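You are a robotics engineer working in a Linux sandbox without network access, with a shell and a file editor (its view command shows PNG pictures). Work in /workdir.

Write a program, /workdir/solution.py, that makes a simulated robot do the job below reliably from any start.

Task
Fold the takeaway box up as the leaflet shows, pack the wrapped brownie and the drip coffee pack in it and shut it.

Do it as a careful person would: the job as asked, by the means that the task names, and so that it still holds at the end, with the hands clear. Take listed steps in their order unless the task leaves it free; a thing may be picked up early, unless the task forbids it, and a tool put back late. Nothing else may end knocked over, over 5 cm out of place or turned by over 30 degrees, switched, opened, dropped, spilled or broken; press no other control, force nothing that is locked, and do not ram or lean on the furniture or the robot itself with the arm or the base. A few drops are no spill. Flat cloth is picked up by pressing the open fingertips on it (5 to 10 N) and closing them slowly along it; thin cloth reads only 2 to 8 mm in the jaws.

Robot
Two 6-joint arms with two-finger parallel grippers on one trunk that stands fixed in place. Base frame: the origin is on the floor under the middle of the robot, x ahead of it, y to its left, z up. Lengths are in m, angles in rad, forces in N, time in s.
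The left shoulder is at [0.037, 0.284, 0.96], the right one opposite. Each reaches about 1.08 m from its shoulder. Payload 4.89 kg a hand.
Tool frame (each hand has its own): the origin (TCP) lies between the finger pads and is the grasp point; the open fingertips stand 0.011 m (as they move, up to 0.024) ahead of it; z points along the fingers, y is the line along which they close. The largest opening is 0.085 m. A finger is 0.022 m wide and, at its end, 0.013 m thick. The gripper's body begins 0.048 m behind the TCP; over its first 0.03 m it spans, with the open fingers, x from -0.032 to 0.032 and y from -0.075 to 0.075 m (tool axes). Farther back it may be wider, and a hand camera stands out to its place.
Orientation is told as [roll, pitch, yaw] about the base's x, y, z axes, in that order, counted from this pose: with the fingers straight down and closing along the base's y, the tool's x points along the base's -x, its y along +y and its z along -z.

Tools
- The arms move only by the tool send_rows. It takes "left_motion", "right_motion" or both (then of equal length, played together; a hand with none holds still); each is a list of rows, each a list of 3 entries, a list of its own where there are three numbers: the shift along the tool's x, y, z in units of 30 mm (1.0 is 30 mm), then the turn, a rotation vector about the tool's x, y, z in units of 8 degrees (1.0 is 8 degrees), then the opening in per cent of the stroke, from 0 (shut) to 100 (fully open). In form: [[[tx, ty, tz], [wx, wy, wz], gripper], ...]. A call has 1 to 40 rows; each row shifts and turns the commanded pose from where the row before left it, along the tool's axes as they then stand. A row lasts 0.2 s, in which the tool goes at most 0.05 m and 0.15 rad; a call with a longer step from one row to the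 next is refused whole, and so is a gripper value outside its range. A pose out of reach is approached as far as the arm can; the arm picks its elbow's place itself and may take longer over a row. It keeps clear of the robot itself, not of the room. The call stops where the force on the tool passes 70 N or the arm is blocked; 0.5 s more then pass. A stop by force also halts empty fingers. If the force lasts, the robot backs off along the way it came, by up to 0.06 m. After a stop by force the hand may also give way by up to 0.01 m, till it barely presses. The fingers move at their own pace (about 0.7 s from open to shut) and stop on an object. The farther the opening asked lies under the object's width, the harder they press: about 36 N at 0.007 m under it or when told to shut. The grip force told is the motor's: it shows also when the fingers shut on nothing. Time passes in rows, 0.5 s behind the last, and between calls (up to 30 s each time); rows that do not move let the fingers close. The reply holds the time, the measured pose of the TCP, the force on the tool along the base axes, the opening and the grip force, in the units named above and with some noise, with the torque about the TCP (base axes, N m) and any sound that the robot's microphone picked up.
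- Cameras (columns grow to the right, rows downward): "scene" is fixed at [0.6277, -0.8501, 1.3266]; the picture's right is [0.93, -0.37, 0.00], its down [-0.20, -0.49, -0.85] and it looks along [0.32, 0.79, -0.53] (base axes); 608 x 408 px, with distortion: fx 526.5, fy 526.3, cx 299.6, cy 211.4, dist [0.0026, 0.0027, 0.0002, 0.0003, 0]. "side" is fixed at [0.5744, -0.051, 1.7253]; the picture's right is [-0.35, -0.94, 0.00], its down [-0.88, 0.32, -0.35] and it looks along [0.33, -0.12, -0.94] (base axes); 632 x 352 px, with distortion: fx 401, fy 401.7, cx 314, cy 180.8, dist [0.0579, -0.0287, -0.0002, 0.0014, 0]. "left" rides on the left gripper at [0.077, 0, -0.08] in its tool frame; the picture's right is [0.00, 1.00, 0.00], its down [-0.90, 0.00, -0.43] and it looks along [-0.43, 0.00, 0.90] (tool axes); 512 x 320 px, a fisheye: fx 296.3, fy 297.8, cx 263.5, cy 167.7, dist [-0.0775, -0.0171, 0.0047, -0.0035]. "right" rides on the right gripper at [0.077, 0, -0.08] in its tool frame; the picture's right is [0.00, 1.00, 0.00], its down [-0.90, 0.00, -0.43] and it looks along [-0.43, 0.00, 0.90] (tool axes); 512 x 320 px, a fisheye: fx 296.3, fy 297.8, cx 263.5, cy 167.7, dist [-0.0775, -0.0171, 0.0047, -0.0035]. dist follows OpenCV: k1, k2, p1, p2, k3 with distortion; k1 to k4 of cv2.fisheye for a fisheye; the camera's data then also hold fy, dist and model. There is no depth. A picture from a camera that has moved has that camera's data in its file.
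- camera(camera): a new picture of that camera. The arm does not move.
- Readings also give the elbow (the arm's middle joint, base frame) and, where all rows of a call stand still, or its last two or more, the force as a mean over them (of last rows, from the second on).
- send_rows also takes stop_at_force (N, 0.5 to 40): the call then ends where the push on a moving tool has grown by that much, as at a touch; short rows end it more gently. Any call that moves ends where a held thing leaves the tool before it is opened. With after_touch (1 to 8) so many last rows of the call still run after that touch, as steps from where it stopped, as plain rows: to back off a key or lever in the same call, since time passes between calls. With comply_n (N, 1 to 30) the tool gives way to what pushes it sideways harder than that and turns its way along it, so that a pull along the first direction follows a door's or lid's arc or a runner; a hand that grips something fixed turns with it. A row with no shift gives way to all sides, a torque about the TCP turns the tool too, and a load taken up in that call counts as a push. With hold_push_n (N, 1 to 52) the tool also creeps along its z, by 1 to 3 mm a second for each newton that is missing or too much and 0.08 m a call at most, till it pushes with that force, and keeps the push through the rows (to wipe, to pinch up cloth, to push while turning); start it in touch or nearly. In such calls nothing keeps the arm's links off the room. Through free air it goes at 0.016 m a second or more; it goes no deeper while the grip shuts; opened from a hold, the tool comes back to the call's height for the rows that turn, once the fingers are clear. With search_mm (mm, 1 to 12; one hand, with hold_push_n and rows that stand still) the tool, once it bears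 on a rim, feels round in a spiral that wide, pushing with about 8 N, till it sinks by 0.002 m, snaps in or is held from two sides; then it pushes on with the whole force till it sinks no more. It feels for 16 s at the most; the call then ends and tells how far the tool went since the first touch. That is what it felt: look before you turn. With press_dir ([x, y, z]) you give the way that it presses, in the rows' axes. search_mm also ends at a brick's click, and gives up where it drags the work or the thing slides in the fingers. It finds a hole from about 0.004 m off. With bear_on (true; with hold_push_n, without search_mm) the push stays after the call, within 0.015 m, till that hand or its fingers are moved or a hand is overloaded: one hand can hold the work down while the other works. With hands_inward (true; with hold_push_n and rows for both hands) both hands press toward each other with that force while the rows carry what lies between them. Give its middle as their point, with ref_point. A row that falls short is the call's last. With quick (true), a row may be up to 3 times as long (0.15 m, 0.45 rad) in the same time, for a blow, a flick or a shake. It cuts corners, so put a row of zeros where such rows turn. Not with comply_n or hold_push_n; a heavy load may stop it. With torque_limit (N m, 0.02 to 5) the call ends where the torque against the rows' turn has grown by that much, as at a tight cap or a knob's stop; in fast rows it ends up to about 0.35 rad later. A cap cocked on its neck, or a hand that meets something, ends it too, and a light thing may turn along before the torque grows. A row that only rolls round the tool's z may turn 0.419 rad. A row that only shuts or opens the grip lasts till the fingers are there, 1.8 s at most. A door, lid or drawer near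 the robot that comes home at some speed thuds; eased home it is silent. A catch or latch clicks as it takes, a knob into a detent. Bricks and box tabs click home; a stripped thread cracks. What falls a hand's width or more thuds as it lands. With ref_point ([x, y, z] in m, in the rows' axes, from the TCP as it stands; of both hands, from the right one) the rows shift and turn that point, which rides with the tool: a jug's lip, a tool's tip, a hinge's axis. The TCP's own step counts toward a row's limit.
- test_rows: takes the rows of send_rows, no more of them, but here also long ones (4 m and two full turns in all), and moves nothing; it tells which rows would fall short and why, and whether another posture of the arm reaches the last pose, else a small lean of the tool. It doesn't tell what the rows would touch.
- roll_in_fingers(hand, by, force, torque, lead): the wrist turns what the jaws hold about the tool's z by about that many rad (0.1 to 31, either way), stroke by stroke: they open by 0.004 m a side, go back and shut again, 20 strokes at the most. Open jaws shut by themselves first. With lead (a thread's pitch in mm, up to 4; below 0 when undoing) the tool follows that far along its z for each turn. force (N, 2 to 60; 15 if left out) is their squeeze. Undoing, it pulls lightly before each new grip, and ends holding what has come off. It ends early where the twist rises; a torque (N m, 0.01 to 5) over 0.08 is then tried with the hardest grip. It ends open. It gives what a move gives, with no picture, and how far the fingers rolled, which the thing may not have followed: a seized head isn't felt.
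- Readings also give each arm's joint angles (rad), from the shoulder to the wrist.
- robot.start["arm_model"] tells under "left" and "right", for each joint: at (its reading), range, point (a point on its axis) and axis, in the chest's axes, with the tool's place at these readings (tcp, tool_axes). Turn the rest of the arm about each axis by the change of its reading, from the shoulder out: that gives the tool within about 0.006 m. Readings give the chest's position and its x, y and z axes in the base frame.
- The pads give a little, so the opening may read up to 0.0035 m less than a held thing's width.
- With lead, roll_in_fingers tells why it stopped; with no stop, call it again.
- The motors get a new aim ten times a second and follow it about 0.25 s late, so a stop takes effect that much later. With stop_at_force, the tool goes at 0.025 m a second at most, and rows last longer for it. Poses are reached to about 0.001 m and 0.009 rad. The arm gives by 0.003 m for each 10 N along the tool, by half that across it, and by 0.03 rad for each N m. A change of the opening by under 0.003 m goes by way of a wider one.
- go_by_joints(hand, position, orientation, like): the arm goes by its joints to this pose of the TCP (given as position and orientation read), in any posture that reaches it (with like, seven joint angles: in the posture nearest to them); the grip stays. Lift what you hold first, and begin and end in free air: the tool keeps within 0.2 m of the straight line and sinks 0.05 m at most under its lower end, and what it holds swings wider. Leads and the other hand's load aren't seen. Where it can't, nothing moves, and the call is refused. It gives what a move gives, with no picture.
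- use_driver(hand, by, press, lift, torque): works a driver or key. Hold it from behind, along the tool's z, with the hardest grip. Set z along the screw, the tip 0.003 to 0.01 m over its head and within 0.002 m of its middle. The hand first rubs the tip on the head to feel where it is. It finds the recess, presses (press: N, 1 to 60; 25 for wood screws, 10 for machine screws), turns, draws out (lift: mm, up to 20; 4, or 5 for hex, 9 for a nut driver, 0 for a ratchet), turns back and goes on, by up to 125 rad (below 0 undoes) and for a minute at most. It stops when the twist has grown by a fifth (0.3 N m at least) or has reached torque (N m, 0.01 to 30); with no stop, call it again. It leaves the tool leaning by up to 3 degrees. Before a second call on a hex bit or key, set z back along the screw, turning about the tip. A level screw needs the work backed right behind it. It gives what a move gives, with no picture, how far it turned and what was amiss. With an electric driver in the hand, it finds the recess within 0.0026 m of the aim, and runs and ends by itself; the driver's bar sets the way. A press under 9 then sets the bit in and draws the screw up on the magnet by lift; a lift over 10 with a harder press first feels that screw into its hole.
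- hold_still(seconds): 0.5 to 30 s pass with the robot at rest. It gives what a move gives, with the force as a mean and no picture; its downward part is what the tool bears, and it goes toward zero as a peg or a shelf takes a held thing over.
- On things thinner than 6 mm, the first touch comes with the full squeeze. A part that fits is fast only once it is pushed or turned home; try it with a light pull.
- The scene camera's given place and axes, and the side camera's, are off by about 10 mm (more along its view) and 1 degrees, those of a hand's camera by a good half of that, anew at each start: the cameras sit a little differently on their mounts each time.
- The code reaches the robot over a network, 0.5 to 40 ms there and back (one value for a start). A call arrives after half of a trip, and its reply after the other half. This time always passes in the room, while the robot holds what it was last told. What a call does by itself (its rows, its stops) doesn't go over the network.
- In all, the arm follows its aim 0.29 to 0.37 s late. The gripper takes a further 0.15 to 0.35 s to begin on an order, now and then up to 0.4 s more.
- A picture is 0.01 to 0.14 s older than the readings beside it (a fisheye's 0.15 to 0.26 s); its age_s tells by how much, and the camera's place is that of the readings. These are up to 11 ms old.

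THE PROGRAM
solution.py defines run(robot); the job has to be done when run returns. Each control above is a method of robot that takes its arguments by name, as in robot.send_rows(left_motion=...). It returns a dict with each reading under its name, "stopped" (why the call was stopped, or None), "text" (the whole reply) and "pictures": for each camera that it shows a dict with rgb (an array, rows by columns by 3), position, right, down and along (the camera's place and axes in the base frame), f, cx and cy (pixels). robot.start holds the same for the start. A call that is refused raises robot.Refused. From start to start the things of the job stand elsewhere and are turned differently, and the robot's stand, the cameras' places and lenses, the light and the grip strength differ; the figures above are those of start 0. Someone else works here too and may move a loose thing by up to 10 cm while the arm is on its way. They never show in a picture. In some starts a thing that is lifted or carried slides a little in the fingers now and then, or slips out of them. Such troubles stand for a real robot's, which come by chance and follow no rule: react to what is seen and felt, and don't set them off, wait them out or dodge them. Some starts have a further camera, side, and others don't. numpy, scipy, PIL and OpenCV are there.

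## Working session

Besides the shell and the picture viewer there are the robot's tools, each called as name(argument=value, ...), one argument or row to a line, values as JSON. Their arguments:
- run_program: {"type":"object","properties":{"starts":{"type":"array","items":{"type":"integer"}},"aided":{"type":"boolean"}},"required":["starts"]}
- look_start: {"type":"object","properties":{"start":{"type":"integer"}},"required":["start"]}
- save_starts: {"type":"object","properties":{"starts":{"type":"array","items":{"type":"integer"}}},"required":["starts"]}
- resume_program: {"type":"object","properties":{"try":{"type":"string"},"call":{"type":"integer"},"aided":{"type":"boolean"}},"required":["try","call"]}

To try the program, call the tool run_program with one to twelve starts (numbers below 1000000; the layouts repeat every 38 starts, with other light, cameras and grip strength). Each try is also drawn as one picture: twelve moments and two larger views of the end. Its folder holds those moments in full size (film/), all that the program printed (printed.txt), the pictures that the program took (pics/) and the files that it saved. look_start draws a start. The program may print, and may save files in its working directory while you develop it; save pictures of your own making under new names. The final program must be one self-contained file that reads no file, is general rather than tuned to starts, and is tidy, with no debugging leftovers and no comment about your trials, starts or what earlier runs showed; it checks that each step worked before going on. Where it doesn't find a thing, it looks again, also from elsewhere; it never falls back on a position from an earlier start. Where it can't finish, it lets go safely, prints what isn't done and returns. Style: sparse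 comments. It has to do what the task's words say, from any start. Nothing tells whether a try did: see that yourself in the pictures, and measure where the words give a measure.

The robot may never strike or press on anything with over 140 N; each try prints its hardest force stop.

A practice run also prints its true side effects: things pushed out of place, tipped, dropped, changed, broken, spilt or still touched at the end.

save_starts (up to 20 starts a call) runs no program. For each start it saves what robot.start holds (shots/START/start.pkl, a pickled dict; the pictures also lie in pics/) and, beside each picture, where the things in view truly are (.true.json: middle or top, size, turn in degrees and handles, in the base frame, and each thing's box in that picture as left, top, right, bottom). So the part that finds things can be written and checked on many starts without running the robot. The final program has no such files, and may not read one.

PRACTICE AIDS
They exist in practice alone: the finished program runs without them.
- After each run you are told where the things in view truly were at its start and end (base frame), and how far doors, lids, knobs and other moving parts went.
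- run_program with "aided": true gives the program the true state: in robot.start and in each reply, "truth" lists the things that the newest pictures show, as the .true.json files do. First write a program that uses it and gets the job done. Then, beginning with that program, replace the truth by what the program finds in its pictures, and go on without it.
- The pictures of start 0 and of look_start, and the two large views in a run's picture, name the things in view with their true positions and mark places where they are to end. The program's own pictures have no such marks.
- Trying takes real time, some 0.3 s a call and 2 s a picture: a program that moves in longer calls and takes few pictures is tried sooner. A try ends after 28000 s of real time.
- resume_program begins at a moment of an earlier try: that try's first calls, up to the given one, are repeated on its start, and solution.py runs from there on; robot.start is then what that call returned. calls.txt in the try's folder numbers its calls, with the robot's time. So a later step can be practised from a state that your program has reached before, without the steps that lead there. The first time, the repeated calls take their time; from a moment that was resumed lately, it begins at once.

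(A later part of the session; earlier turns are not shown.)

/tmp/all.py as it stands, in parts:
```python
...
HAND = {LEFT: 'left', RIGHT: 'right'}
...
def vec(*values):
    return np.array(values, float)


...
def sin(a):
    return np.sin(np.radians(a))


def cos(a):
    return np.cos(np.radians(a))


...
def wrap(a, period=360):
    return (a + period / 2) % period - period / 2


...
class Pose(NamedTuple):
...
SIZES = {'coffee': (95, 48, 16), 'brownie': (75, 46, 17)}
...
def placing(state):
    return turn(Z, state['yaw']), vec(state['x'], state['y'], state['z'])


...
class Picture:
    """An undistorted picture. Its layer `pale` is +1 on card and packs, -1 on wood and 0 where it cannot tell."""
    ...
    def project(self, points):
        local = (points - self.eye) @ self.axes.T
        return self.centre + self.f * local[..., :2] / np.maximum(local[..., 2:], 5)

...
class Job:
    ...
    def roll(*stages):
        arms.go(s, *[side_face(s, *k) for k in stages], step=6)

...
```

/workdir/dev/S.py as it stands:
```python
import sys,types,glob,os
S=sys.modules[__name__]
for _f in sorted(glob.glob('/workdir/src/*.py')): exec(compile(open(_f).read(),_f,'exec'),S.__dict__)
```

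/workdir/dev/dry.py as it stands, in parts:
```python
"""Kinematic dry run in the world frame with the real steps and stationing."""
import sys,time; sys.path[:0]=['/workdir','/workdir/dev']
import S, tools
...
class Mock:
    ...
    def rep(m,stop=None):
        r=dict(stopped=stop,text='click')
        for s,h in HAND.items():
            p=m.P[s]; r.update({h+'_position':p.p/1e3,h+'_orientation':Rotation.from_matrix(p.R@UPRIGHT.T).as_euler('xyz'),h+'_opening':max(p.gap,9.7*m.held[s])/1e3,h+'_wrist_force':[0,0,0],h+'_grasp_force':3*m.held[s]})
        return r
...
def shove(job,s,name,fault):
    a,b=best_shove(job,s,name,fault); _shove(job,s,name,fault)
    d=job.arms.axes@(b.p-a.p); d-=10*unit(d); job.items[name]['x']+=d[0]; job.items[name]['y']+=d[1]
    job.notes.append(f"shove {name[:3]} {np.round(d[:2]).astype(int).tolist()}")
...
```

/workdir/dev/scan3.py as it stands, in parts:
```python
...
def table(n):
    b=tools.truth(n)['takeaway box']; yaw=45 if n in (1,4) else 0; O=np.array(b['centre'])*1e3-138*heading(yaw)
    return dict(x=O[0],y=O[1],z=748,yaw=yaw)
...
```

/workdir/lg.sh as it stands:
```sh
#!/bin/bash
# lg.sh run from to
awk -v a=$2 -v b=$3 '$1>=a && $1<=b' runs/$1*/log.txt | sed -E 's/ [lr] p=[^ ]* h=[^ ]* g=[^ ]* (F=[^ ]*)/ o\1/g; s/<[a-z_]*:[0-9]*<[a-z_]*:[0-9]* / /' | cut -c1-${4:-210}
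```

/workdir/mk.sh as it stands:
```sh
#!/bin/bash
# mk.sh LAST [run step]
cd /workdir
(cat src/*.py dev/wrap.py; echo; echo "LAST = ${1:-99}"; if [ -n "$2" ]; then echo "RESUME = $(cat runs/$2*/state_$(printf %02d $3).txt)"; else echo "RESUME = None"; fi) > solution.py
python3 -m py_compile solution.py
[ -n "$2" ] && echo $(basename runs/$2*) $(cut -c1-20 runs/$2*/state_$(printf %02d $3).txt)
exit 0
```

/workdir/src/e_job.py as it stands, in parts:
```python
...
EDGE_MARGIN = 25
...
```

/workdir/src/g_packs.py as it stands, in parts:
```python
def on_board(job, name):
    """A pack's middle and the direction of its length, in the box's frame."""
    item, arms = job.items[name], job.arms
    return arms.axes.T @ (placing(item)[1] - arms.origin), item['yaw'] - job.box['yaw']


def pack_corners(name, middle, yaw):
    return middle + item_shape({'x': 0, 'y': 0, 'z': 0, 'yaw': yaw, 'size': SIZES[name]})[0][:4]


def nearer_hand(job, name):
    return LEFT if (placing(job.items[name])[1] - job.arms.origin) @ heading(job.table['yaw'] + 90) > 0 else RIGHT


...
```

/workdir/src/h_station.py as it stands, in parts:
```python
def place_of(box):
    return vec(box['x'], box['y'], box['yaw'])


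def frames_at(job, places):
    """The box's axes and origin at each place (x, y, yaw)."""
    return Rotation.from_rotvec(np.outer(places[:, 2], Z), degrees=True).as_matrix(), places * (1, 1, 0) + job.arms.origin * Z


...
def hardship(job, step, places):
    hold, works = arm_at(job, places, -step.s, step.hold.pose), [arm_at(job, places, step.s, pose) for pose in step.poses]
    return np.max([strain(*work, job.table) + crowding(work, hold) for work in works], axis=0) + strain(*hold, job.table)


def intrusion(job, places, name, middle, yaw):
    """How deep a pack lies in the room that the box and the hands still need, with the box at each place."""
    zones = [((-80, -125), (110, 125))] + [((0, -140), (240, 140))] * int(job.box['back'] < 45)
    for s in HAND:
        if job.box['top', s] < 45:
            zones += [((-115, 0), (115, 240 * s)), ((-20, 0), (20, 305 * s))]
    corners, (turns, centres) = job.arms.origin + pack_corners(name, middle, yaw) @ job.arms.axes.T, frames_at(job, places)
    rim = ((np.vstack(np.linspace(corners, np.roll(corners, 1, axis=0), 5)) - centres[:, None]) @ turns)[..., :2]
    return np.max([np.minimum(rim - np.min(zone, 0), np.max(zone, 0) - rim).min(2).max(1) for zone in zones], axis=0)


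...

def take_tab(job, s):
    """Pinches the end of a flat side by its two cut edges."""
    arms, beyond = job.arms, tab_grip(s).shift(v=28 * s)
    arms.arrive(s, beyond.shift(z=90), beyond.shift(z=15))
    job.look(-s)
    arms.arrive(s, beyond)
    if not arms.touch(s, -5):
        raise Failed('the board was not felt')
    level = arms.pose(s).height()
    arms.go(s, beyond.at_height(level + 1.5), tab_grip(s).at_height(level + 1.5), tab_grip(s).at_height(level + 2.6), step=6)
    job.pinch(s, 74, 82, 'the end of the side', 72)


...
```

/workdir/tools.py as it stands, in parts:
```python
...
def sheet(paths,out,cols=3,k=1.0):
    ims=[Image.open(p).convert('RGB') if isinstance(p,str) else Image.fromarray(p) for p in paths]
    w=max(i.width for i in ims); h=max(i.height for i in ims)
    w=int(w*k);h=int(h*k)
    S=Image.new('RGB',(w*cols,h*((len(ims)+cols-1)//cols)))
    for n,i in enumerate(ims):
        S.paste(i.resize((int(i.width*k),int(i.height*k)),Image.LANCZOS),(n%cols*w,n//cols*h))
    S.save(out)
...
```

```bash
cd /workdir; python3 - <<'E'
p='/workdir/src/h_station.py'; s=open(p).read()
a=s.index('def intrusion('); b=s.index('def take_tab(')
s=s[:a]+'''def intrusion(job, places, name, middle, yaw, working=True):
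    """How deep a pack lies in the room that the box, or the work on it, needs with the box at each place."""
    zones = [((-80, -125), (110, 125))] + [((0, -135), (242, 135))] * int(job.box['back'] < 45)
    for s in HAND:
        if job.box['top', s] < 45:
            zones += [((-115, 0), (115, 240 * s)), ((-20, 0), (20, 305 * s))] if working else [((-62, 0), (62, 242 * s))]
    corners, (turns, centres) = job.arms.origin + pack_corners(name, middle, yaw) @ job.arms.axes.T, frames_at(job, places)
    rim = ((np.vstack(np.linspace(corners, np.roll(corners, 1, axis=0), 5)) - centres[:, None]) @ turns)[..., :2]
    return np.max([np.minimum(rim - np.min(zone, 0), np.max(zone, 0) - rim).min(2).max(1) for zone in zones], axis=0)


def best_place(job, steps):
    """Where the box should go for the first of the steps and as many more as can be, or None if it may stay."""
    (axes, origin), now = placing(job.table), place_of(job.box)

    def unfitness(places, room):
        yaws = wrap(places[:, 2] - job.table['yaw'])
        margins = (places[:, :2] - origin[:2]) @ axes[:2, 0] - 44 * cos(yaws) - 88 * np.abs(sin(yaws))
        return (np.maximum(EDGE_MARGIN - margins, 0) / 10 + np.maximum(np.abs(yaws) - 55, 0) + hardship(job, steps[0], places)
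                + sum(intrusion(job, places, name, *on_board(job, name)) > -room for name in job.items))

    if job.box['back'] + job.box['lid'] > 100 or (present := unfitness(now[None], 0)[0]) < 1:
        return None
    places = vec(*[(*(origin + axes @ (depth, across, 0))[:2], now[2] + wrap(job.table['yaw'] + yaw - now[2]))
                   for depth, across, yaw in product(range(70, 155, 12), range(-160, 201, 20), range(-50, 41, 6))])
    cost = unfitness(places, 8)
    if present < cost.min() + 0.7:
        return None
    places, cost = places[cost < cost.min() + 0.4], cost[cost < cost.min() + 0.4]
    ease = np.clip(1.3 - vec(*[hardship(job, step, places) for step in steps[:9]]), 0, 1)
    cost += np.linalg.norm((places - now) / (200, 150, 60), axis=1) - 0.6 * np.minimum.accumulate(ease).sum(0)
    return places[cost.argmin()]


def clear_way(job, route):
    """Pushes the packs off the route along which the box slides, and out of the room for the work at its end."""
    for name in list(job.items):
        def depth(middle, yaw):
            return max(intrusion(job, route, name, middle, yaw, False).max(), *intrusion(job, route[-1:], name, middle, yaw))

        for _ in range(3):
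            if depth(*on_board(job, name)) > 0:
                shove(job, nearer_hand(job, name), name, lambda middle, yaw: max(depth(middle, yaw) + 18, 0) / 4)


'''+s[b:]
open(p,'w').write(s)
E
python3 dev/dry.py $(seq 0 37) 2>&1 | cut -c1-260
```

```text
start 0 4s calls 299 sim 708 lift the lid:[82, 20],-8T | fold the flap:[94, 40],10W | fold the right w:[82, 40],-8W
start 1 8s calls 370 sim 857 shove cof [46, -66] | shove bro [-14, 53] | lift the lid:[130, 20],-50T | fold the left ea:[118, -60],10T | fold the right e:[94, 20],-8T | fold the flap:[106, 20],28W | fold the left wi:[118, 0],22W | fold the right w:[106, 60],-2
     lift the lid shove:57 (-1,) strain 1.9 clear 111 ('hand', 'elbow')
     swing the lid over press:206 (1,) strain 1.5 clear 367 ('hand', 'w2')
     square the box press:206 (1,) strain 1.5 clear 378 ('hand', 'w2')
start 2 3s calls 294 sim 699 lift the lid:[118, 0],-8T | fold the flap:[70, 60],-2W
start 3 4s calls 302 sim 710 raise the back w:[106, 20],-8T | fold the flap:[70, 60],-2W
start 4 7s calls 353 sim 813 lift the lid:[82, 40],-8T | shove bro [-10, 79] | raise the back w:[118, 60],-38T | fold the left ea:[82, 80],-8T | fold the flap:[94, 60],16W | fold the right w:[106, 140],-26W
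     raise the back wall shove:57 (1,) strain 3.7 clear 391 ('elbow', 'elbow')
     raise the back wall seek:156 (1,) strain 1.7 clear 393 ('hand', 'w2')
start 5 3s calls 289 sim 690 lift the lid:[82, 0],-2T
start 6 4s calls 294 sim 704 lift the lid:[82, 0],-8T | fold the flap:[70, 0],-2W
start 7 3s calls 289 sim 688 lift the lid:[82, -20],-2T
start 8 4s calls 305 sim 737 shove cof [54, -10] | lift the lid:[118, -60],-14T | fold the flap:[70, 20],-2W
start 9 3s calls 289 sim 690 lift the lid:[70, 0],-2T
start 10 3s calls 289 sim 690 lift the lid:[82, 20],-2T
start 11 4s calls 302 sim 712 raise the back w:[106, 20],-8T | fold the flap:[82, 60],4W
start 12 4s calls 304 sim 715 shove bro [55, 1] | lift the lid:[82, -40],-2T | fold the flap:[82, -20],4W
start 13 5s calls 317 sim 743 raise the back w:[82, 20],-8T | fold the flap:[94, 40],10W | fold the right w:[82, 40],-8W | shove cof [-29, -6]
start 14 3s calls 294 sim 698 lift the lid:[82, 0],-8T | fold the flap:[70, 0],-2W
start 15 4s calls 304 sim 718 shove cof [15, -26] | lift the lid:[94, 20],-8T | fold the flap:[70, 20],-2W
start 16 5s calls 309 sim 733 lift the lid:[94, 0],-14T | fold the flap:[94, 0],10W | fold the right w:[94, 0],-8W | shove bro [-71, 38]
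start 17 4s calls 304 sim 712 shove cof [30, 1] | lift the lid:[94, 0],-8T | fold the flap:[70, 60],-2W
start 18 3s calls 289 sim 688 lift the lid:[70, 0],-2T
start 19 5s calls 309 sim 729 lift the lid:[82, -20],-8T | fold the flap:[94, -20],10W | fold the right w:[94, -20],-8W | shove cof [-78, -17]
start 20 4s calls 294 sim 701 lift the lid:[106, -20],-8T | fold the flap:[70, -20],-2W
start 21 4s calls 294 sim 697 lift the lid:[106, 0],-8T | fold the flap:[70, 0],-2W
start 22 4s calls 302 sim 715 raise the back w:[106, 0],-8T | fold the flap:[70, 60],-2W
start 23 4s calls 294 sim 701 lift the lid:[118, -20],-8T | fold the flap:[70, 20],-2W
start 24 4s calls 302 sim 715 raise the back w:[94, 20],-8T | fold the flap:[82, 80],4W
start 25 4s calls 309 sim 727 shove bro [30, 0] | lift the lid:[82, -60],-8T | fold the flap:[94, -60],10W | fold the right w:[94, -60],-8W
start 26 3s calls 294 sim 702 lift the lid:[94, -20],-8T | fold the flap:[70, -20],-2W
start 27 3s calls 289 sim 693 lift the lid:[70, -20],-2T
start 28 4s calls 302 sim 712 raise the back w:[94, 0],-8T | fold the flap:[70, 0],-2W
start 29 4s calls 302 sim 712 raise the back w:[106, 0],-8T | fold the flap:[82, 80],4W
start 30 4s calls 312 sim 736 shove cof [-28, -48] | raise the back w:[94, 0],-8T | fold the flap:[70, 60],-2W
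start 31 7s calls 339 sim 778 lift the lid:[70, 0],-2T | raise the back w:[70, -80],-8T | raise the front :[94, -80],10T | fold the right w:[94, -80],-8W
start 32 4s calls 294 sim 699 lift the lid:[118, 0],-8T | fold the flap:[70, 60],-2W
start 33 4s calls 299 sim 710 lift the lid:[82, -20],-8T | fold the flap:[94, -20],10W | fold the right w:[94, -20],-8W
start 34 3s calls 294 sim 700 lift the lid:[94, 0],-8T | fold the flap:[70, 0],-2W
start 35 4s calls 302 sim 717 raise the back w:[106, 0],-8T | fold the flap:[82, 80],4W
start 36 4s calls 304 sim 717 shove bro [30, 0] | lift the lid:[106, -40],-8T | fold the flap:[70, -40],-2W
start 37 3s calls 289 sim 688 lift the lid:[70, 0],-2T
```

```bash
cd /workdir; python3 - <<'E'
p='/workdir/src/h_station.py'; s=open(p).read()
s=s.replace("""    zones = [((-80, -125), (110, 125))] + [((0, -135), (242, 135))] * int(job.box['back'] < 45)
""","""    zones = [((-80, -125), (110, 125))] + [((0, -135), (242, 135))] * int(job.box['back'] + max(job.box['lid'], 0) < 45)
""")
open(p,'w').write(s)
E
python3 dev/dry.py 4 31 | cut -c1-260; ./mk.sh 2
```

```text
start 4 7s calls 343 sim 791 lift the lid:[82, 40],-8T | raise the back w:[142, 0],-50T | fold the left ea:[82, 80],-8T | fold the flap:[94, 60],16W | fold the right w:[106, 140],-26W
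start 31 6s calls 338 sim 775 lift the lid:[70, 0],-2T | raise the back w:[94, -80],-14T | fold the left ea:[94, -80],10T | fold the right w:[94, -80],-8W
```

run_program(
  starts=[12,8,16],
  aided=true,
)

```text
start 12: the program ran to its end; ended at 234 s after 127 calls; force stops 0; side effects: takeaway box is still touched; picture: runs/071_start12/film.png
truly, at the start (base frame, m): takeaway box middle [0.742, -0.038, 0.749], turned -89.0 degrees; wrapped brownie middle [0.787, 0.227, 0.756], turned 133.0 degrees; takeaway box inside top [0.746, -0.038, 0.751], turned -89.0 degrees; drip coffee pack middle [0.957, -0.276, 0.756], turned -115.0 degrees; takeaway box right inner wall middle [0.744, -0.22, 0.749], turned to -0.0 degrees (shut 90.0, open 0.0); takeaway box right front ear middle [0.672, -0.143, 0.749], turned to -0.0 degrees (shut 90.0, open 0.0); takeaway box right wall top middle [0.744, -0.188, 0.749], turned to -0.0 degrees (shut 90.0, open 0.0); takeaway box right outer wall middle [0.743, -0.156, 0.749], turned to 0.0 degrees (shut 90.0, open 0.0); takeaway box left inner wall middle [0.74, 0.143, 0.749], turned to -0.0 degrees (shut 90.0, open 0.0); takeaway box right back ear middle [0.814, -0.141, 0.749], turned to 0.0 degrees (shut 90.0, open 0.0); takeaway box front wall middle [0.669, -0.039, 0.749], turned to 0.0 degrees (shut 90.0, open 0.0); takeaway box left wall top middle [0.74, 0.111, 0.749], turned to -0.0 degrees (shut 90.0, open 0.0); takeaway box left front ear middle [0.669, 0.064, 0.749], turned to -0.0 degrees (shut 90.0, open 0.0); takeaway box left outer wall middle [0.741, 0.079, 0.749], turned to 0.0 degrees (shut 90.0, open 0.0); takeaway box right lid wing middle [0.887, -0.135, 0.749], turned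 to 0.0 degrees (shut 90.0, open 0.0); takeaway box back wall middle [0.815, -0.038, 0.749], turned to -0.0 degrees (shut 90.0, open 0.0)
truly, at the end (base frame, m): takeaway box middle [0.693, -0.082, 0.749], turned -92.0 degrees; wrapped brownie middle [0.828, 0.214, 0.756], turned 127.0 degrees; takeaway box inside top [0.697, -0.082, 0.751], turned -92.0 degrees; drip coffee pack middle [0.957, -0.276, 0.756], turned -115.0 degrees; takeaway box front wall middle [0.621, -0.08, 0.75], turned to 1.0 degrees (shut 90.0, open 0.0); takeaway box back wall middle [0.742, -0.083, 0.778], turned to 80.1 degrees (shut 90.0, open 0.0); takeaway box right front ear middle [0.619, -0.183, 0.75], turned to 0.1 degrees (shut 90.0, open 0.0); takeaway box right outer wall middle [0.69, -0.199, 0.75], turned to 0.3 degrees (shut 90.0, open 0.0); takeaway box right back ear middle [0.752, -0.182, 0.774], turned to -42.9 degrees (shut 90.0, open 0.0); takeaway box left front ear middle [0.625, 0.024, 0.75], turned to 0.0 degrees (shut 90.0, open 0.0); takeaway box right wall top middle [0.689, -0.232, 0.75], turned to -0.0 degrees (shut 90.0, open 0.0); takeaway box lid middle [0.781, -0.085, 0.832], turned to -42.7 degrees (shut 90.0, open 0.0); takeaway box left outer wall middle [0.697, 0.036, 0.75], turned to 0.1 degrees (shut 90.0, open 0.0); takeaway box left back ear middle [0.758, 0.015, 0.774], turned to -43.2 degrees (shut 90.0, open 0.0); takeaway box right lid wing middle [0.778, -0.182, 0.832], turned to 0.6 degrees (shut 90.0, open 0.0); takeaway box right inner wall middle [0.688, -0.263, 0.75], turned to -0.0 degrees (shut 90.0, open 0.0)
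truly, parts that move: takeaway box right inner wall turns from 90 (shut) to 0 (open) degrees: -0 at the start, -0 to -0 on the way, -0 at the end; takeaway box right front ear turns from 90 (shut) to 0 (open) degrees: -0 at the start, -0 to 0.1 on the way, 0.1 at the end; takeaway box right wall top turns from 90 (shut) to 0 (open) degrees: -0 at the start, -0 to -0 on the way, -0 at the end; takeaway box right outer wall turns from 90 (shut) to 0 (open) degrees: 0 at the start, 0 to 0.3 on the way, 0.3 at the end; takeaway box left inner wall turns from 90 (shut) to 0 (open) degrees: -0 at the start, -0.2 to -0 on the way, 0 at the end; takeaway box right back ear turns from 90 (shut) to 0 (open) degrees: 0 at the start, -76.9 to 0.1 on the way, -42.9 at the end; takeaway box front wall turns from 90 (shut) to 0 (open) degrees: 0 at the start, 0 to 1 on the way, 1 at the end; takeaway box left wall top turns from 90 (shut) to 0 (open) degrees: -0 at the start, -0.1 to -0 on the way, -0.1 at the end
== 0 find the blank (call 0)
#12 spot coffee by survey: True [-1, -3, -1]
#12 spot brownie by survey: True [0, 2, -1]
#12 t=24 survey at 742,-38,0 err [-0.3, -0.2, 0.6, -0.7] cof[-1, -3, -1] bro[0, 2, -1] 
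table {'x': 612, 'y': -38, 'z': 749, 'yaw': 0} mounts [-2.4, 0.2, 3.9, -0.3, -0.1, 0.1, 0.0, 1.6, -2.9, -3.2, 0.2, -0.2, -0.9, -0.0] ['coffee', 'brownie']
== 1 lift the lid (call 12)
#12 shove (1, 'brownie')
#16 spot brownie by seek: False [0, 2, -1]
#18 spot brownie by seek: True [1, 0, -1]
#26 spot brownie by seek: False [-39, 13, 5]
#28 spot brownie by seek: False [-39, 13, 5]
#30 spot brownie by seek: False [-39, 13, 5]
#30 shove (1, 'brownie')
#34 spot brownie by seek: False [-39, 13, 5]
#36 spot brownie by seek: False [-39, 13, 5]
#38 spot brownie by seek: False [-39, 13, 5]
#46 spot brownie by seek: False [-40, 12, 5]
#48 spot brownie by seek: False [-40, 12, 5]
#50 spot brownie by seek: False [-40, 12, 5]
#50 shove (1, 'brownie')
#54 spot brownie by seek: False [-40, 12, 5]
#56 spot brownie by seek: False [-40, 12, 5]
#58 spot brownie by seek: False [-40, 12, 5]
#66 spot brownie by seek: False [-40, 12, 5]
#68 spot brownie by seek: False [-40, 12, 5]
#70 spot brownie by seek: False [-40, 12, 5]
#70 carry [[742, -38, 0], [694, -78, -2]]
#77 t=132 look 0.88 at 741,-38,0 err [-0.6, -0.1, 0.6, -0.6] cof[-1, -3, -1] bro[-40, 12, 5] 
#90 t=153 look 0.73 at 694,-80,-2 err [-1.0, 0.2, 0.6, -0.7] cof[-1, -3, -1] bro[-40, 12, 5] 
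#97 t=166 look 0.74 at 694,-80,-2 err [-1.3, -0.1, 0.6, -0.6] cof[-1, -3, -1] bro[-40, 13, 5] 
#115 t=196 look 0.70 at 692,-81,-2 err [-0.9, 0.3, 0.0, 0.0] cof[0, -3, -1] bro[-40, 13, 5] back=24/25 lid=37/37
== 2 raise the back wall (call 115)
#127 t=234 look 0.67 at 693,-81,-2 err [0.3, 0.6, 0.0, -0.1] cof[-1, -3, -1] bro[-40, 13, 5] back=80/80 lid=-43/-43 eBL=-35/-43 eBR=-42/-43
real 467 sim 234.2

start 8: the program ran to its end; ended at 87 s after 43 calls; force stops 0; side effects: none; picture: runs/071_start8/film.png
truly, at the start (base frame, m): takeaway box middle [0.832, 0.004, 0.749], turned 139.0 degrees; wrapped brownie middle [0.89, 0.211, 0.756], turned -96.0 degrees; takeaway box inside top [0.83, 0.001, 0.751], turned 139.0 degrees; drip coffee pack middle [0.869, -0.306, 0.756], turned -152.0 degrees; takeaway box right inner wall middle [0.695, 0.122, 0.749], turned to -0.0 degrees (shut 90.0, open 0.0); takeaway box right wall top middle [0.718, 0.102, 0.749], turned to -0.0 degrees (shut 90.0, open 0.0); takeaway box right outer wall middle [0.743, 0.081, 0.749], turned to 0.0 degrees (shut 90.0, open 0.0); takeaway box tuck flap middle [0.694, -0.157, 0.749], turned to -0.0 degrees (shut 90.0, open 0.0); takeaway box right front ear middle [0.8, 0.126, 0.749], turned to -0.0 degrees (shut 90.0, open 0.0); takeaway box right back ear middle [0.707, 0.018, 0.749], turned to 0.0 degrees (shut 90.0, open 0.0); takeaway box left lid wing middle [0.812, -0.169, 0.749], turned to 0.0 degrees (shut 90.0, open 0.0); takeaway box lid middle [0.738, -0.106, 0.749], turned to -0.0 degrees (shut 90.0, open 0.0); takeaway box right lid wing middle [0.664, -0.041, 0.749], turned to 0.0 degrees (shut 90.0, open 0.0); takeaway box left back ear middle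 [0.864, -0.118, 0.749], turned to 0.0 degrees (shut 90.0, open 0.0); takeaway box back wall middle [0.784, -0.052, 0.749], turned to -0.0 degrees (shut 90.0, open 0.0); takeaway box front wall middle [0.879, 0.059, 0.749], turned to 0.0 degrees (shut 90.0, open 0.0)
truly, at the end (base frame, m): takeaway box middle [0.832, 0.004, 0.749], turned 139.0 degrees; wrapped brownie middle [0.89, 0.211, 0.756], turned -96.0 degrees; takeaway box inside top [0.83, 0.001, 0.751], turned 139.0 degrees; drip coffee pack middle [0.869, -0.306, 0.756], turned -152.0 degrees; takeaway box tuck flap middle [0.694, -0.157, 0.749], turned to -0.0 degrees (shut 90.0, open 0.0); takeaway box left lid wing middle [0.812, -0.169, 0.749], turned to 0.0 degrees (shut 90.0, open 0.0); takeaway box right front ear middle [0.8, 0.126, 0.749], turned to -0.0 degrees (shut 90.0, open 0.0); takeaway box lid middle [0.738, -0.106, 0.749], turned to -0.0 degrees (shut 90.0, open 0.0); takeaway box right inner wall middle [0.695, 0.122, 0.749], turned to -0.0 degrees (shut 90.0, open 0.0); takeaway box right wall top middle [0.718, 0.102, 0.749], turned to -0.0 degrees (shut 90.0, open 0.0); takeaway box right outer wall middle [0.743, 0.081, 0.749], turned to 0.0 degrees (shut 90.0, open 0.0); takeaway box left back ear middle [0.864, -0.118, 0.749], turned to 0.0 degrees (shut 90.0, open 0.0); takeaway box back wall middle [0.784, -0.052, 0.749], turned to -0.0 degrees (shut 90.0, open 0.0); takeaway box right lid wing middle [0.664, -0.041, 0.749], turned to 0.0 degrees (shut 90.0, open 0.0); takeaway box front wall middle [0.879, 0.059, 0.749], turned to 0.0 degrees (shut 90.0, open 0.0); box board middle [0.832, -0.032, 0.744], turned -90.0 degrees
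truly, parts that move: takeaway box right inner wall turns from 90 (shut) to 0 (open) degrees: -0 at the start, -0 to -0 on the way, -0 at the end; takeaway box right wall top turns from 90 (shut) to 0 (open) degrees: -0 at the start, -0 to -0 on the way, -0 at the end; takeaway box right outer wall turns from 90 (shut) to 0 (open) degrees: 0 at the start, 0 to 0 on the way, 0 at the end; takeaway box tuck flap turns from 90 (shut) to 0 (open) degrees: -0 at the start, -0 to -0 on the way, -0 at the end; takeaway box right front ear turns from 90 (shut) to 0 (open) degrees: -0 at the start, -0 to -0 on the way, -0 at the end; takeaway box right back ear turns from 90 (shut) to 0 (open) degrees: 0 at the start, 0 to 0 on the way, 0 at the end; takeaway box left lid wing turns from 90 (shut) to 0 (open) degrees: 0 at the start, 0 to 0 on the way, 0 at the end; takeaway box lid turns from 90 (shut) to 0 (open) degrees: -0 at the start, -0 to -0 on the way, -0 at the end
== 0 find the blank (call 0)
#12 spot coffee by survey: True [-1, 0, -1]
#12 spot brownie by survey: False 
#12 t=24 survey at 833,3,-131 err [-0.0, 0.9, 1.6, -0.1] cof[-1, 0, -1] 
table {'x': 613, 'y': 7, 'z': 750, 'yaw': -1} mounts [-8.8, 3.6, -0.5, -0.3, 0.0, -0.2, 0.1, 7.3, 1.4, 2.8, -0.0, 0.6, -0.3, -0.2] ['coffee']
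== 1 lift the lid (call 12)
#12 shove (-1, 'coffee')
#16 spot coffee by seek: True [-2, -1, 0]
While trying to lift the lid: a pose is out of reach
   withdraw at call 18 ['prepare:1366', 'station:1358', 'clear_way:1300', 'g:1591', 'shove:1167', 'arrive:409', 'go:406', 'move:402']
While trying to lift the lid: a pose is out of reach
   withdraw at call 23 ['look:1553', 'look:770', 'go:406', 'move:402']
#28 t=63 look 0.78 at 832,4,-131 err [0.4, 0.2, 1.6, -0.2] cof[-2, -1, 0] 
#28 shove (-1, 'coffee')
#32 spot coffee by seek: True [-2, -1, 0]
While trying to lift the lid: a pose is out of reach
   withdraw at call 34 ['prepare:1366', 'station:1358', 'clear_way:1300', 'g:1591', 'shove:1167', 'arrive:409', 'go:406', 'move:402']
While trying to lift the lid: a pose is out of reach
   withdraw at call 39 ['look:1553', 'look:770', 'go:406', 'move:402']
FAILED at call 42 Failed('gave up') []
real 145 sim 87.2

start 16: the program ran to its end; ended at 144 s after 68 calls; force stops 0; side effects: takeaway box is still touched; picture: runs/071_start16/film.png
truly, at the start (base frame, m): takeaway box middle [0.8, 0.01, 0.749], turned -90.0 degrees; wrapped brownie middle [1.013, 0.208, 0.756], turned -128.0 degrees; takeaway box inside top [0.804, 0.01, 0.751], turned -90.0 degrees; drip coffee pack middle [0.921, -0.247, 0.756], turned 37.0 degrees; takeaway box left inner wall middle [0.8, 0.191, 0.749], turned to -0.0 degrees (shut 90.0, open 0.0); takeaway box left wall top middle [0.8, 0.16, 0.749], turned to -0.0 degrees (shut 90.0, open 0.0); takeaway box left front ear middle [0.729, 0.114, 0.749], turned to -0.0 degrees (shut 90.0, open 0.0); takeaway box left outer wall middle [0.8, 0.128, 0.749], turned to 0.0 degrees (shut 90.0, open 0.0); takeaway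 box left back ear middle [0.871, 0.114, 0.749], turned to 0.0 degrees (shut 90.0, open 0.0); takeaway box right front ear middle [0.729, -0.094, 0.749], turned to -0.0 degrees (shut 90.0, open 0.0); takeaway box front wall middle [0.727, 0.01, 0.749], turned to 0.0 degrees (shut 90.0, open 0.0); takeaway box left lid wing middle [0.944, 0.108, 0.749], turned to 0.0 degrees (shut 90.0, open 0.0); takeaway box right inner wall middle [0.8, -0.171, 0.749], turned to -0.0 degrees (shut 90.0, open 0.0); takeaway box right wall top middle [0.8, -0.14, 0.749], turned to -0.0 degrees (shut 90.0, open 0.0); takeaway box right outer wall middle [0.8, -0.108, 0.749], turned to 0.0 degrees (shut 90.0, open 0.0); takeaway box back wall middle [0.873, 0.01, 0.749], turned to -0.0 degrees (shut 90.0, open 0.0)
truly, at the end (base frame, m): takeaway box middle [0.759, 0.01, 0.749], turned -104.0 degrees; wrapped brownie middle [1.013, 0.208, 0.756], turned -128.0 degrees; takeaway box inside top [0.763, 0.009, 0.751], turned -104.0 degrees; drip coffee pack middle [0.921, -0.247, 0.756], turned 37.0 degrees; takeaway box front wall middle [0.689, 0.028, 0.75], turned to 1.2 degrees (shut 90.0, open 0.0); takeaway box back wall middle [0.808, -0.003, 0.778], turned to 76.9 degrees (shut 90.0, open 0.0); takeaway box right front ear middle [0.665, -0.073, 0.75], turned to 0.1 degrees (shut 90.0, open 0.0); takeaway box right outer wall middle [0.731, -0.104, 0.75], turned to 1.0 degrees (shut 90.0, open 0.0); takeaway box right back ear middle [0.792, -0.103, 0.774], turned to -29.4 degrees (shut 90.0, open 0.0); takeaway box left front ear middle [0.716, 0.128, 0.75], turned to 0.1 degrees (shut 90.0, open 0.0); takeaway box right wall top middle [0.723, -0.135, 0.75], turned to -0.0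 degrees (shut 90.0, open 0.0); takeaway box lid middle [0.846, -0.012, 0.833], turned to -37.5 degrees (shut 90.0, open 0.0); takeaway box left outer wall middle [0.788, 0.124, 0.75], turned to 0.9 degrees (shut 90.0, open 0.0); takeaway box left back ear middle [0.842, 0.094, 0.774], turned to -29.4 degrees (shut 90.0, open 0.0); takeaway box right lid wing middle [0.822, -0.107, 0.833], turned to 0.3 degrees (shut 90.0, open 0.0); box board middle [0.885, 0.01, 0.744], turned -90.0 degrees
truly, parts that move: takeaway box left inner wall turns from 90 (shut) to 0 (open) degrees: -0 at the start, -0.4 to 0.1 on the way, -0.4 at the end; takeaway box left wall top turns from 90 (shut) to 0 (open) degrees: -0 at the start, -0.3 to -0 on the way, -0.3 at the end; takeaway box left front ear turns from 90 (shut) to 0 (open) degrees: -0 at the start, -0 to 0.1 on the way, 0.1 at the end; takeaway box left outer wall turns from 90 (shut) to 0 (open) degrees: 0 at the start, 0 to 1.2 on the way, 0.9 at the end; takeaway box left back ear turns from 90 (shut) to 0 (open) degrees: 0 at the start, -55.8 to 0 on the way, -29.4 at the end; takeaway box right front ear turns from 90 (shut) to 0 (open) degrees: -0 at the start, -0 to 0.1 on the way, 0.1 at the end; takeaway box front wall turns from 90 (shut) to 0 (open) degrees: 0 at the start, 0 to 5 on the way, 1.2 at the end; takeaway box left lid wing turns from 90 (shut) to 0 (open) degrees: 0 at the start, 0 to 0 on the way, 0 at the end
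== 0 find the blank (call 0)
#12 spot coffee by survey: True [3, 1, 0]
#12 spot brownie by survey: True [3, 5, 0]
#12 t=23 survey at 800,10,0 err [0.4, 0.2, 1.8, 0.2] cof[3, 1, 0] bro[3, 5, 0] 
table {'x': 665, 'y': 10, 'z': 750, 'yaw': 0} mounts [5.4, 2.8, 2.3, 0.8, -0.2, -0.4, -0.2, 3.5, 9.1, 3.2, -0.1, 0.3, 0.3, -0.2] ['coffee', 'brownie']
== 1 lift the lid (call 12)
#12 carry [[800, 10, 0], [759, 10, -14]]
#19 t=46 look 0.86 at 801,11,0 err [0.7, 1.0, 1.8, 0.2] cof[3, 1, 0] bro[3, 5, 0] 
#32 t=66 look 0.73 at 759,10,-14 err [-0.1, -0.1, 1.8, -0.0] cof[3, 1, 0] bro[3, 5, 0] 
#39 t=79 look 0.72 at 761,10,-14 err [0.5, 0.8, 1.8, -0.2] cof[3, 1, 0] bro[3, 5, 0] 
#56 t=108 look 0.62 at 759,9,-14 err [-0.2, 0.2, 0.2, 0.6] cof[3, 1, 0] bro[3, 5, 0] back=21/21 lid=39/40
== 2 raise the back wall (call 56)
#68 t=144 look 0.66 at 761,9,-14 err [1.7, -0.3, 0.2, -0.1] cof[3, 1, 0] bro[3, 5, 0] back=82/77 lid=-44/-38 eBL=-35/-29 eBR=-28/-29
real 311 sim 143.5
```

```bash
cd /workdir; ls runs/071_start12/pics | head -50; ./lg.sh 071_start8 12 43 250; grep -v "^ *$" runs/071_start8/calls.txt | sed -n 17,24p | cut -c1-300
```

```text
000_left.json
000_left.png
000_right.json
000_right.png
000_scene.json
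000_scene.png
000_side.json
000_side.png
003_left.json
003_left.png
004_right.json
004_right.png
006_left.json
006_left.png
007_right.json
007_right.png
010_left.json
010_left.png
011_right.json
011_right.png
013_left.json
013_left.png
014_right.json
014_right.png
019_left.json
019_left.png
022_left.json
022_left.png
032_left.json
032_left.png
034_left.json
034_left.png
037_left.json
037_left.png
041_left.json
041_left.png
044_left.json
044_left.png
046_left.json
046_left.png
056_left.json
056_left.png
059_left.json
059_left.png
061_left.json
061_left.png
066_left.json
066_left.png
068_left.json
068_left.png
13 t=38 park:717 l* p=[-149,-243,179] h=167.8 g=85.4/0 F=[-1,1,1] oF=[0,0,0]   
14 t=40 park:717 oF=[0,0,0] r* p=[265,104,181] h=169.9 g=85.4/0 F=[0,0,-1]   
15 t=45 seek:809 oF=[0,-1,0] r* p=[155,200,191] h=173.8 g=85.4/0 F=[0,0,0]   
17 t=46 park:717 l* p=[-150,-242,179] h=167.8 g=85.4/0 F=[1,-1,-1] oF=[0,0,0]   
18 t=49 shove:1167 oF=[0,0,0] r* p=[228,177,142] h=118.1 g=30.0/0 F=[0,0,1]   right hand out of reach, approached as far as the arm can: row 8 (row 8: joint 6 at its end (1 is at the shoulder); short by 0.011 m and 0.122 rad)
20 t=50 park:717 l* p=[-148,-242,181] h=169.7 g=85.4/0 F=[0,1,0] oF=[0,0,-1]   
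21 t=51 let_go:448 oF=[0,0,-1] r* p=[227,174,218] h=194.1 g=30.0/0 F=[1,0,0]   
22 t=52 withdraw:832 oF=[0,2,1] r* p=[228,156,218] h=194.3 g=30.0/0 F=[0,0,-1]   right hand out of reach, approached as far as the arm can: row 1 (row 1: joint 6 at its end (1 is at the shoulder); short by 0.011 m and 0.017 rad)
23 t=54 look:770 oF=[0,1,0] r* p=[229,156,218] h=206.0 g=85.1/0 F=[1,0,1]   right hand out of reach, approached as far as the arm can: row 1 (row 1: joint 6 at its end (1 is at the shoulder); short by 0.007 m and 0.122 rad)
25 t=55 park:717 l* p=[-148,-243,181] h=169.7 g=85.4/0 F=[0,-1,-1] oF=[0,-1,0]   
26 t=60 park:717 oF=[0,1,0] r* p=[265,105,180] h=169.0 g=85.1/0 F=[0,0,0]   
27 t=63 look:770 oF=[0,-1,0] r* p=[137,59,182] h=142.1 g=85.1/0 F=[0,1,0]   
29 t=66 park:717 l* p=[-148,-244,180] h=168.6 g=85.4/0 F=[0,0,1] oF=[1,1,0]   
30 t=68 park:717 oF=[0,-1,0] r* p=[264,106,179] h=168.2 g=85.1/0 F=[-1,1,0]   
31 t=72 seek:809 oF=[0,0,0] r* p=[158,201,192] h=175.0 g=85.1/0 F=[1,1,-1]   
33 t=74 park:717 l* p=[-149,-243,180] h=168.4 g=85.4/0 F=[0,0,0] oF=[0,0,0]   
34 t=76 shove:1167 oF=[0,0,0] r* p=[225,176,144] h=120.0 g=29.9/0 F=[1,0,0]   right hand out of reach, approached as far as the arm can: row 7 (row 7: joint 6 at its end (1 is at the shoulder); short by 0.004 m and 0.052 rad)
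36 t=77 park:717 l* p=[-148,-244,181] h=169.7 g=85.4/0 F=[0,0,0] oF=[0,0,0]   
37 t=78 let_go:448 oF=[0,1,0] r* p=[224,174,218] h=193.6 g=29.9/0 F=[-1,0,0]   
38 t=79 withdraw:832 oF=[1,0,0] r* p=[224,156,217] h=193.4 g=29.9/0 F=[-1,1,1]   right hand out of reach, approached as far as the arm can: row 1 (row 1: joint 6 at its end (1 is at the shoulder); short by 0.011 m and 0.017 rad)
39 t=81 look:770 oF=[0,0,0] r* p=[225,157,217] h=205.0 g=85.0/0 F=[-1,0,0]   right hand out of reach, approached as far as the arm can: row 1 (row 1: joint 6 at its end (1 is at the shoulder); short by 0.006 m and 0.122 rad)
41 t=82 park:717 l* p=[-149,-243,181] h=169.5 g=85.4/0 F=[1,0,-1] oF=[-1,1,-1]   
42 t=87 park:717 oF=[0,0,0] r* p=[265,104,181] h=170.4 g=85.0/0 F=[1,1,1]   
17 46.5 s send_rows
18 48.9 s send_rows
19 48.9 s camera
20 49.8 s send_rows
21 51.1 s send_rows
22 52.0 s send_rows
23 53.9 s send_rows
24 53.9 s camera
```

```bash
cd /workdir; python3 - <<'E'
import pickle, numpy as np
s=pickle.load(open('shots/8/start.pkl','rb'))
for h in ('left','right'):
    m=s['arm_model'][h]
    js=m['joints'] if isinstance(m,dict) and 'joints' in m else m
    print(h, js if not isinstance(js,list) else [(round(j['at'],2),np.round(j['range'],2).tolist()) for j in js])
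E
cat > dev/spotlib.py <<'E'
import sys,glob,pickle,json,os; sys.path[:0]=['/workdir','/workdir/dev']
import S,tools
from S import *
def load(path):
    d=pickle.load(open(path,'rb')); run=os.path.dirname(path); files={}
    for f in glob.glob(run+'/pics/*.json'):
        if 'true' not in f:
            j=json.load(open(f)); files[(os.path.basename(f).split('_')[1][:-5],)+tuple(np.round(j['position'],3)),int(os.path.basename(f).split('_')[0])]=f
    d['pictures']=[]; d['files']=[]
    for n,c,data,h in d['shots']:
        cands=[(np.linalg.norm(vec(*k[1:])-data['position']),abs(i-n*1.15),f) for (k,i),f in files.items() if k[0]==c and i>=n]
        good=[x for x in cands if x[0]<0.002]
        f=min(good,key=lambda x:x[1])[2].replace('.json','.png')
        data=dict(data,rgb=np.array(tools.Image.open(f).convert('RGB')))
        d['pictures'].append(S.Picture(c,data,d['mounts'],{s:Pose(*p) for s,p in h.items()})); d['files'].append(f); d['pictures'][-1].raw=data['rgb']
    return d
def true_item(d):
    t=[t for k,t in d['truth'].items() if isinstance(k,str) and d['name'] in k]
    return dict(x=t[0]['centre'][0]*1e3,y=t[0]['centre'][1]*1e3,z=748,yaw=t[0]['yaw'],size=SIZES[d['name']]) if t else None
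def gray(a): return np.uint8(np.clip(np.dstack([a]*3)*127+128,0,255))
E
python3 - <<'E'
import sys; sys.path[:0]=['/workdir/dev']
from spotlib import *
tiles=[]
for f in ['runs/071_start12/spot_0016_brownie.pkl','runs/071_start12/spot_0018_brownie.pkl','runs/071_start12/spot_0026_brownie.pkl','runs/071_start8/spot_0012_brownie.pkl','runs/071_start16/spot_0012_brownie.pkl']:
    d=load(f); t=true_item(d); 
    for p in d['pictures'][:3:2]:
        c=p.project(placing(t)[1]).astype(int); 
        def crop(a): return cv2.resize(cv2.getRectSubPix(np.float32(a),(130,130),tuple(map(float,c))),(260,260),interpolation=cv2.INTER_NEAREST)
        rgb=np.dstack([p.red,p.green,p.ratio*p.red]); 
        tiles+=[np.uint8(np.clip(crop(rgb)*1.5,0,255)),gray(crop(p.pale)),gray(crop(np.clip((p.green/p.red-1)/0.3,-1,1)))]
tools.sheet(tiles,'v/br.png',6)
E
```

```text
left {'at': [0.02635, 0.12619, 0.0, 1.81357, 1.94011, 1.57045, 0.02653], 'range': [[-2.96706, 2.96706], [-1.65806, 1.95477], [0.0, 0.0], [0.03491, 2.86234], [-1.15192, 4.76475], [-2.96706, 2.96706], [-3.05433, 3.05433]], 'point': [[0.06, 0.42, 0.0], [0.0564, 0.282, 0.0], [0.0564, 0.282, 0.0], [0.1133, 0.4116, 0.4216], [0.4788, 0.402, 0.2802], [0.4755, 0.275, 0.2802], [0.5755, 0.2723, 0.1803]], 'axis': [[0.0, 0.0, -1.0], [0.0263, 0.9997, 0.0], [0.0, 0.0, 0.0], [0.0263, 0.9997, 0.0], [-0.0263, -0.9997, 0.0], [0.9997, -0.0263, 0.0003], [-0.0003, 0.0003, 1.0]], 'slides': [False, False, False, False, False, False, False], 'tcp': [0.5755, 0.2723, 0.0382], 'tool_axes': [[-1.0, -0.0002, -0.0003], [-0.0002, 1.0, -0.0003], [0.0003, -0.0003, -1.0]]}
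right {'at': [-0.12706, 0.23614, 0.0, 1.57045, 1.80816, 1.57341, -0.12758], 'range': [[-2.96706, 2.96706], [-1.65806, 1.95477], [0.0, 0.0], [0.03491, 2.86234], [-1.15192, 4.76475], [-2.96706, 2.96706], [-3.05433, 3.05433]], 'point': [[0.06, -0.42, 0.0], [0.0775, -0.2831, 0.0], [0.0775, -0.2831, 0.0], [0.1595, -0.4257, 0.4132], [0.5376, -0.474, 0.3216], [0.5537, -0.348, 0.3216], [0.653, -0.361, 0.2218]], 'axis': [[0.0, 0.0, 1.0], [0.1268, 0.9919, 0.0], [0.0, 0.0, 0.0], [0.1268, 0.9919, 0.0], [-0.1268, -0.9919, 0.0], [-0.9919, 0.1268, -0.0015], [0.0012, -0.0028, -1.0]], 'slides': [False, False, False, False, False, False, False], 'tcp': [0.6532, -0.3614, 0.0797], 'tool_axes': [[-1.0, -0.0005, -0.0012], [-0.0005, 1.0, -0.0028], [0.0012, -0.0028, -1.0]]}
```

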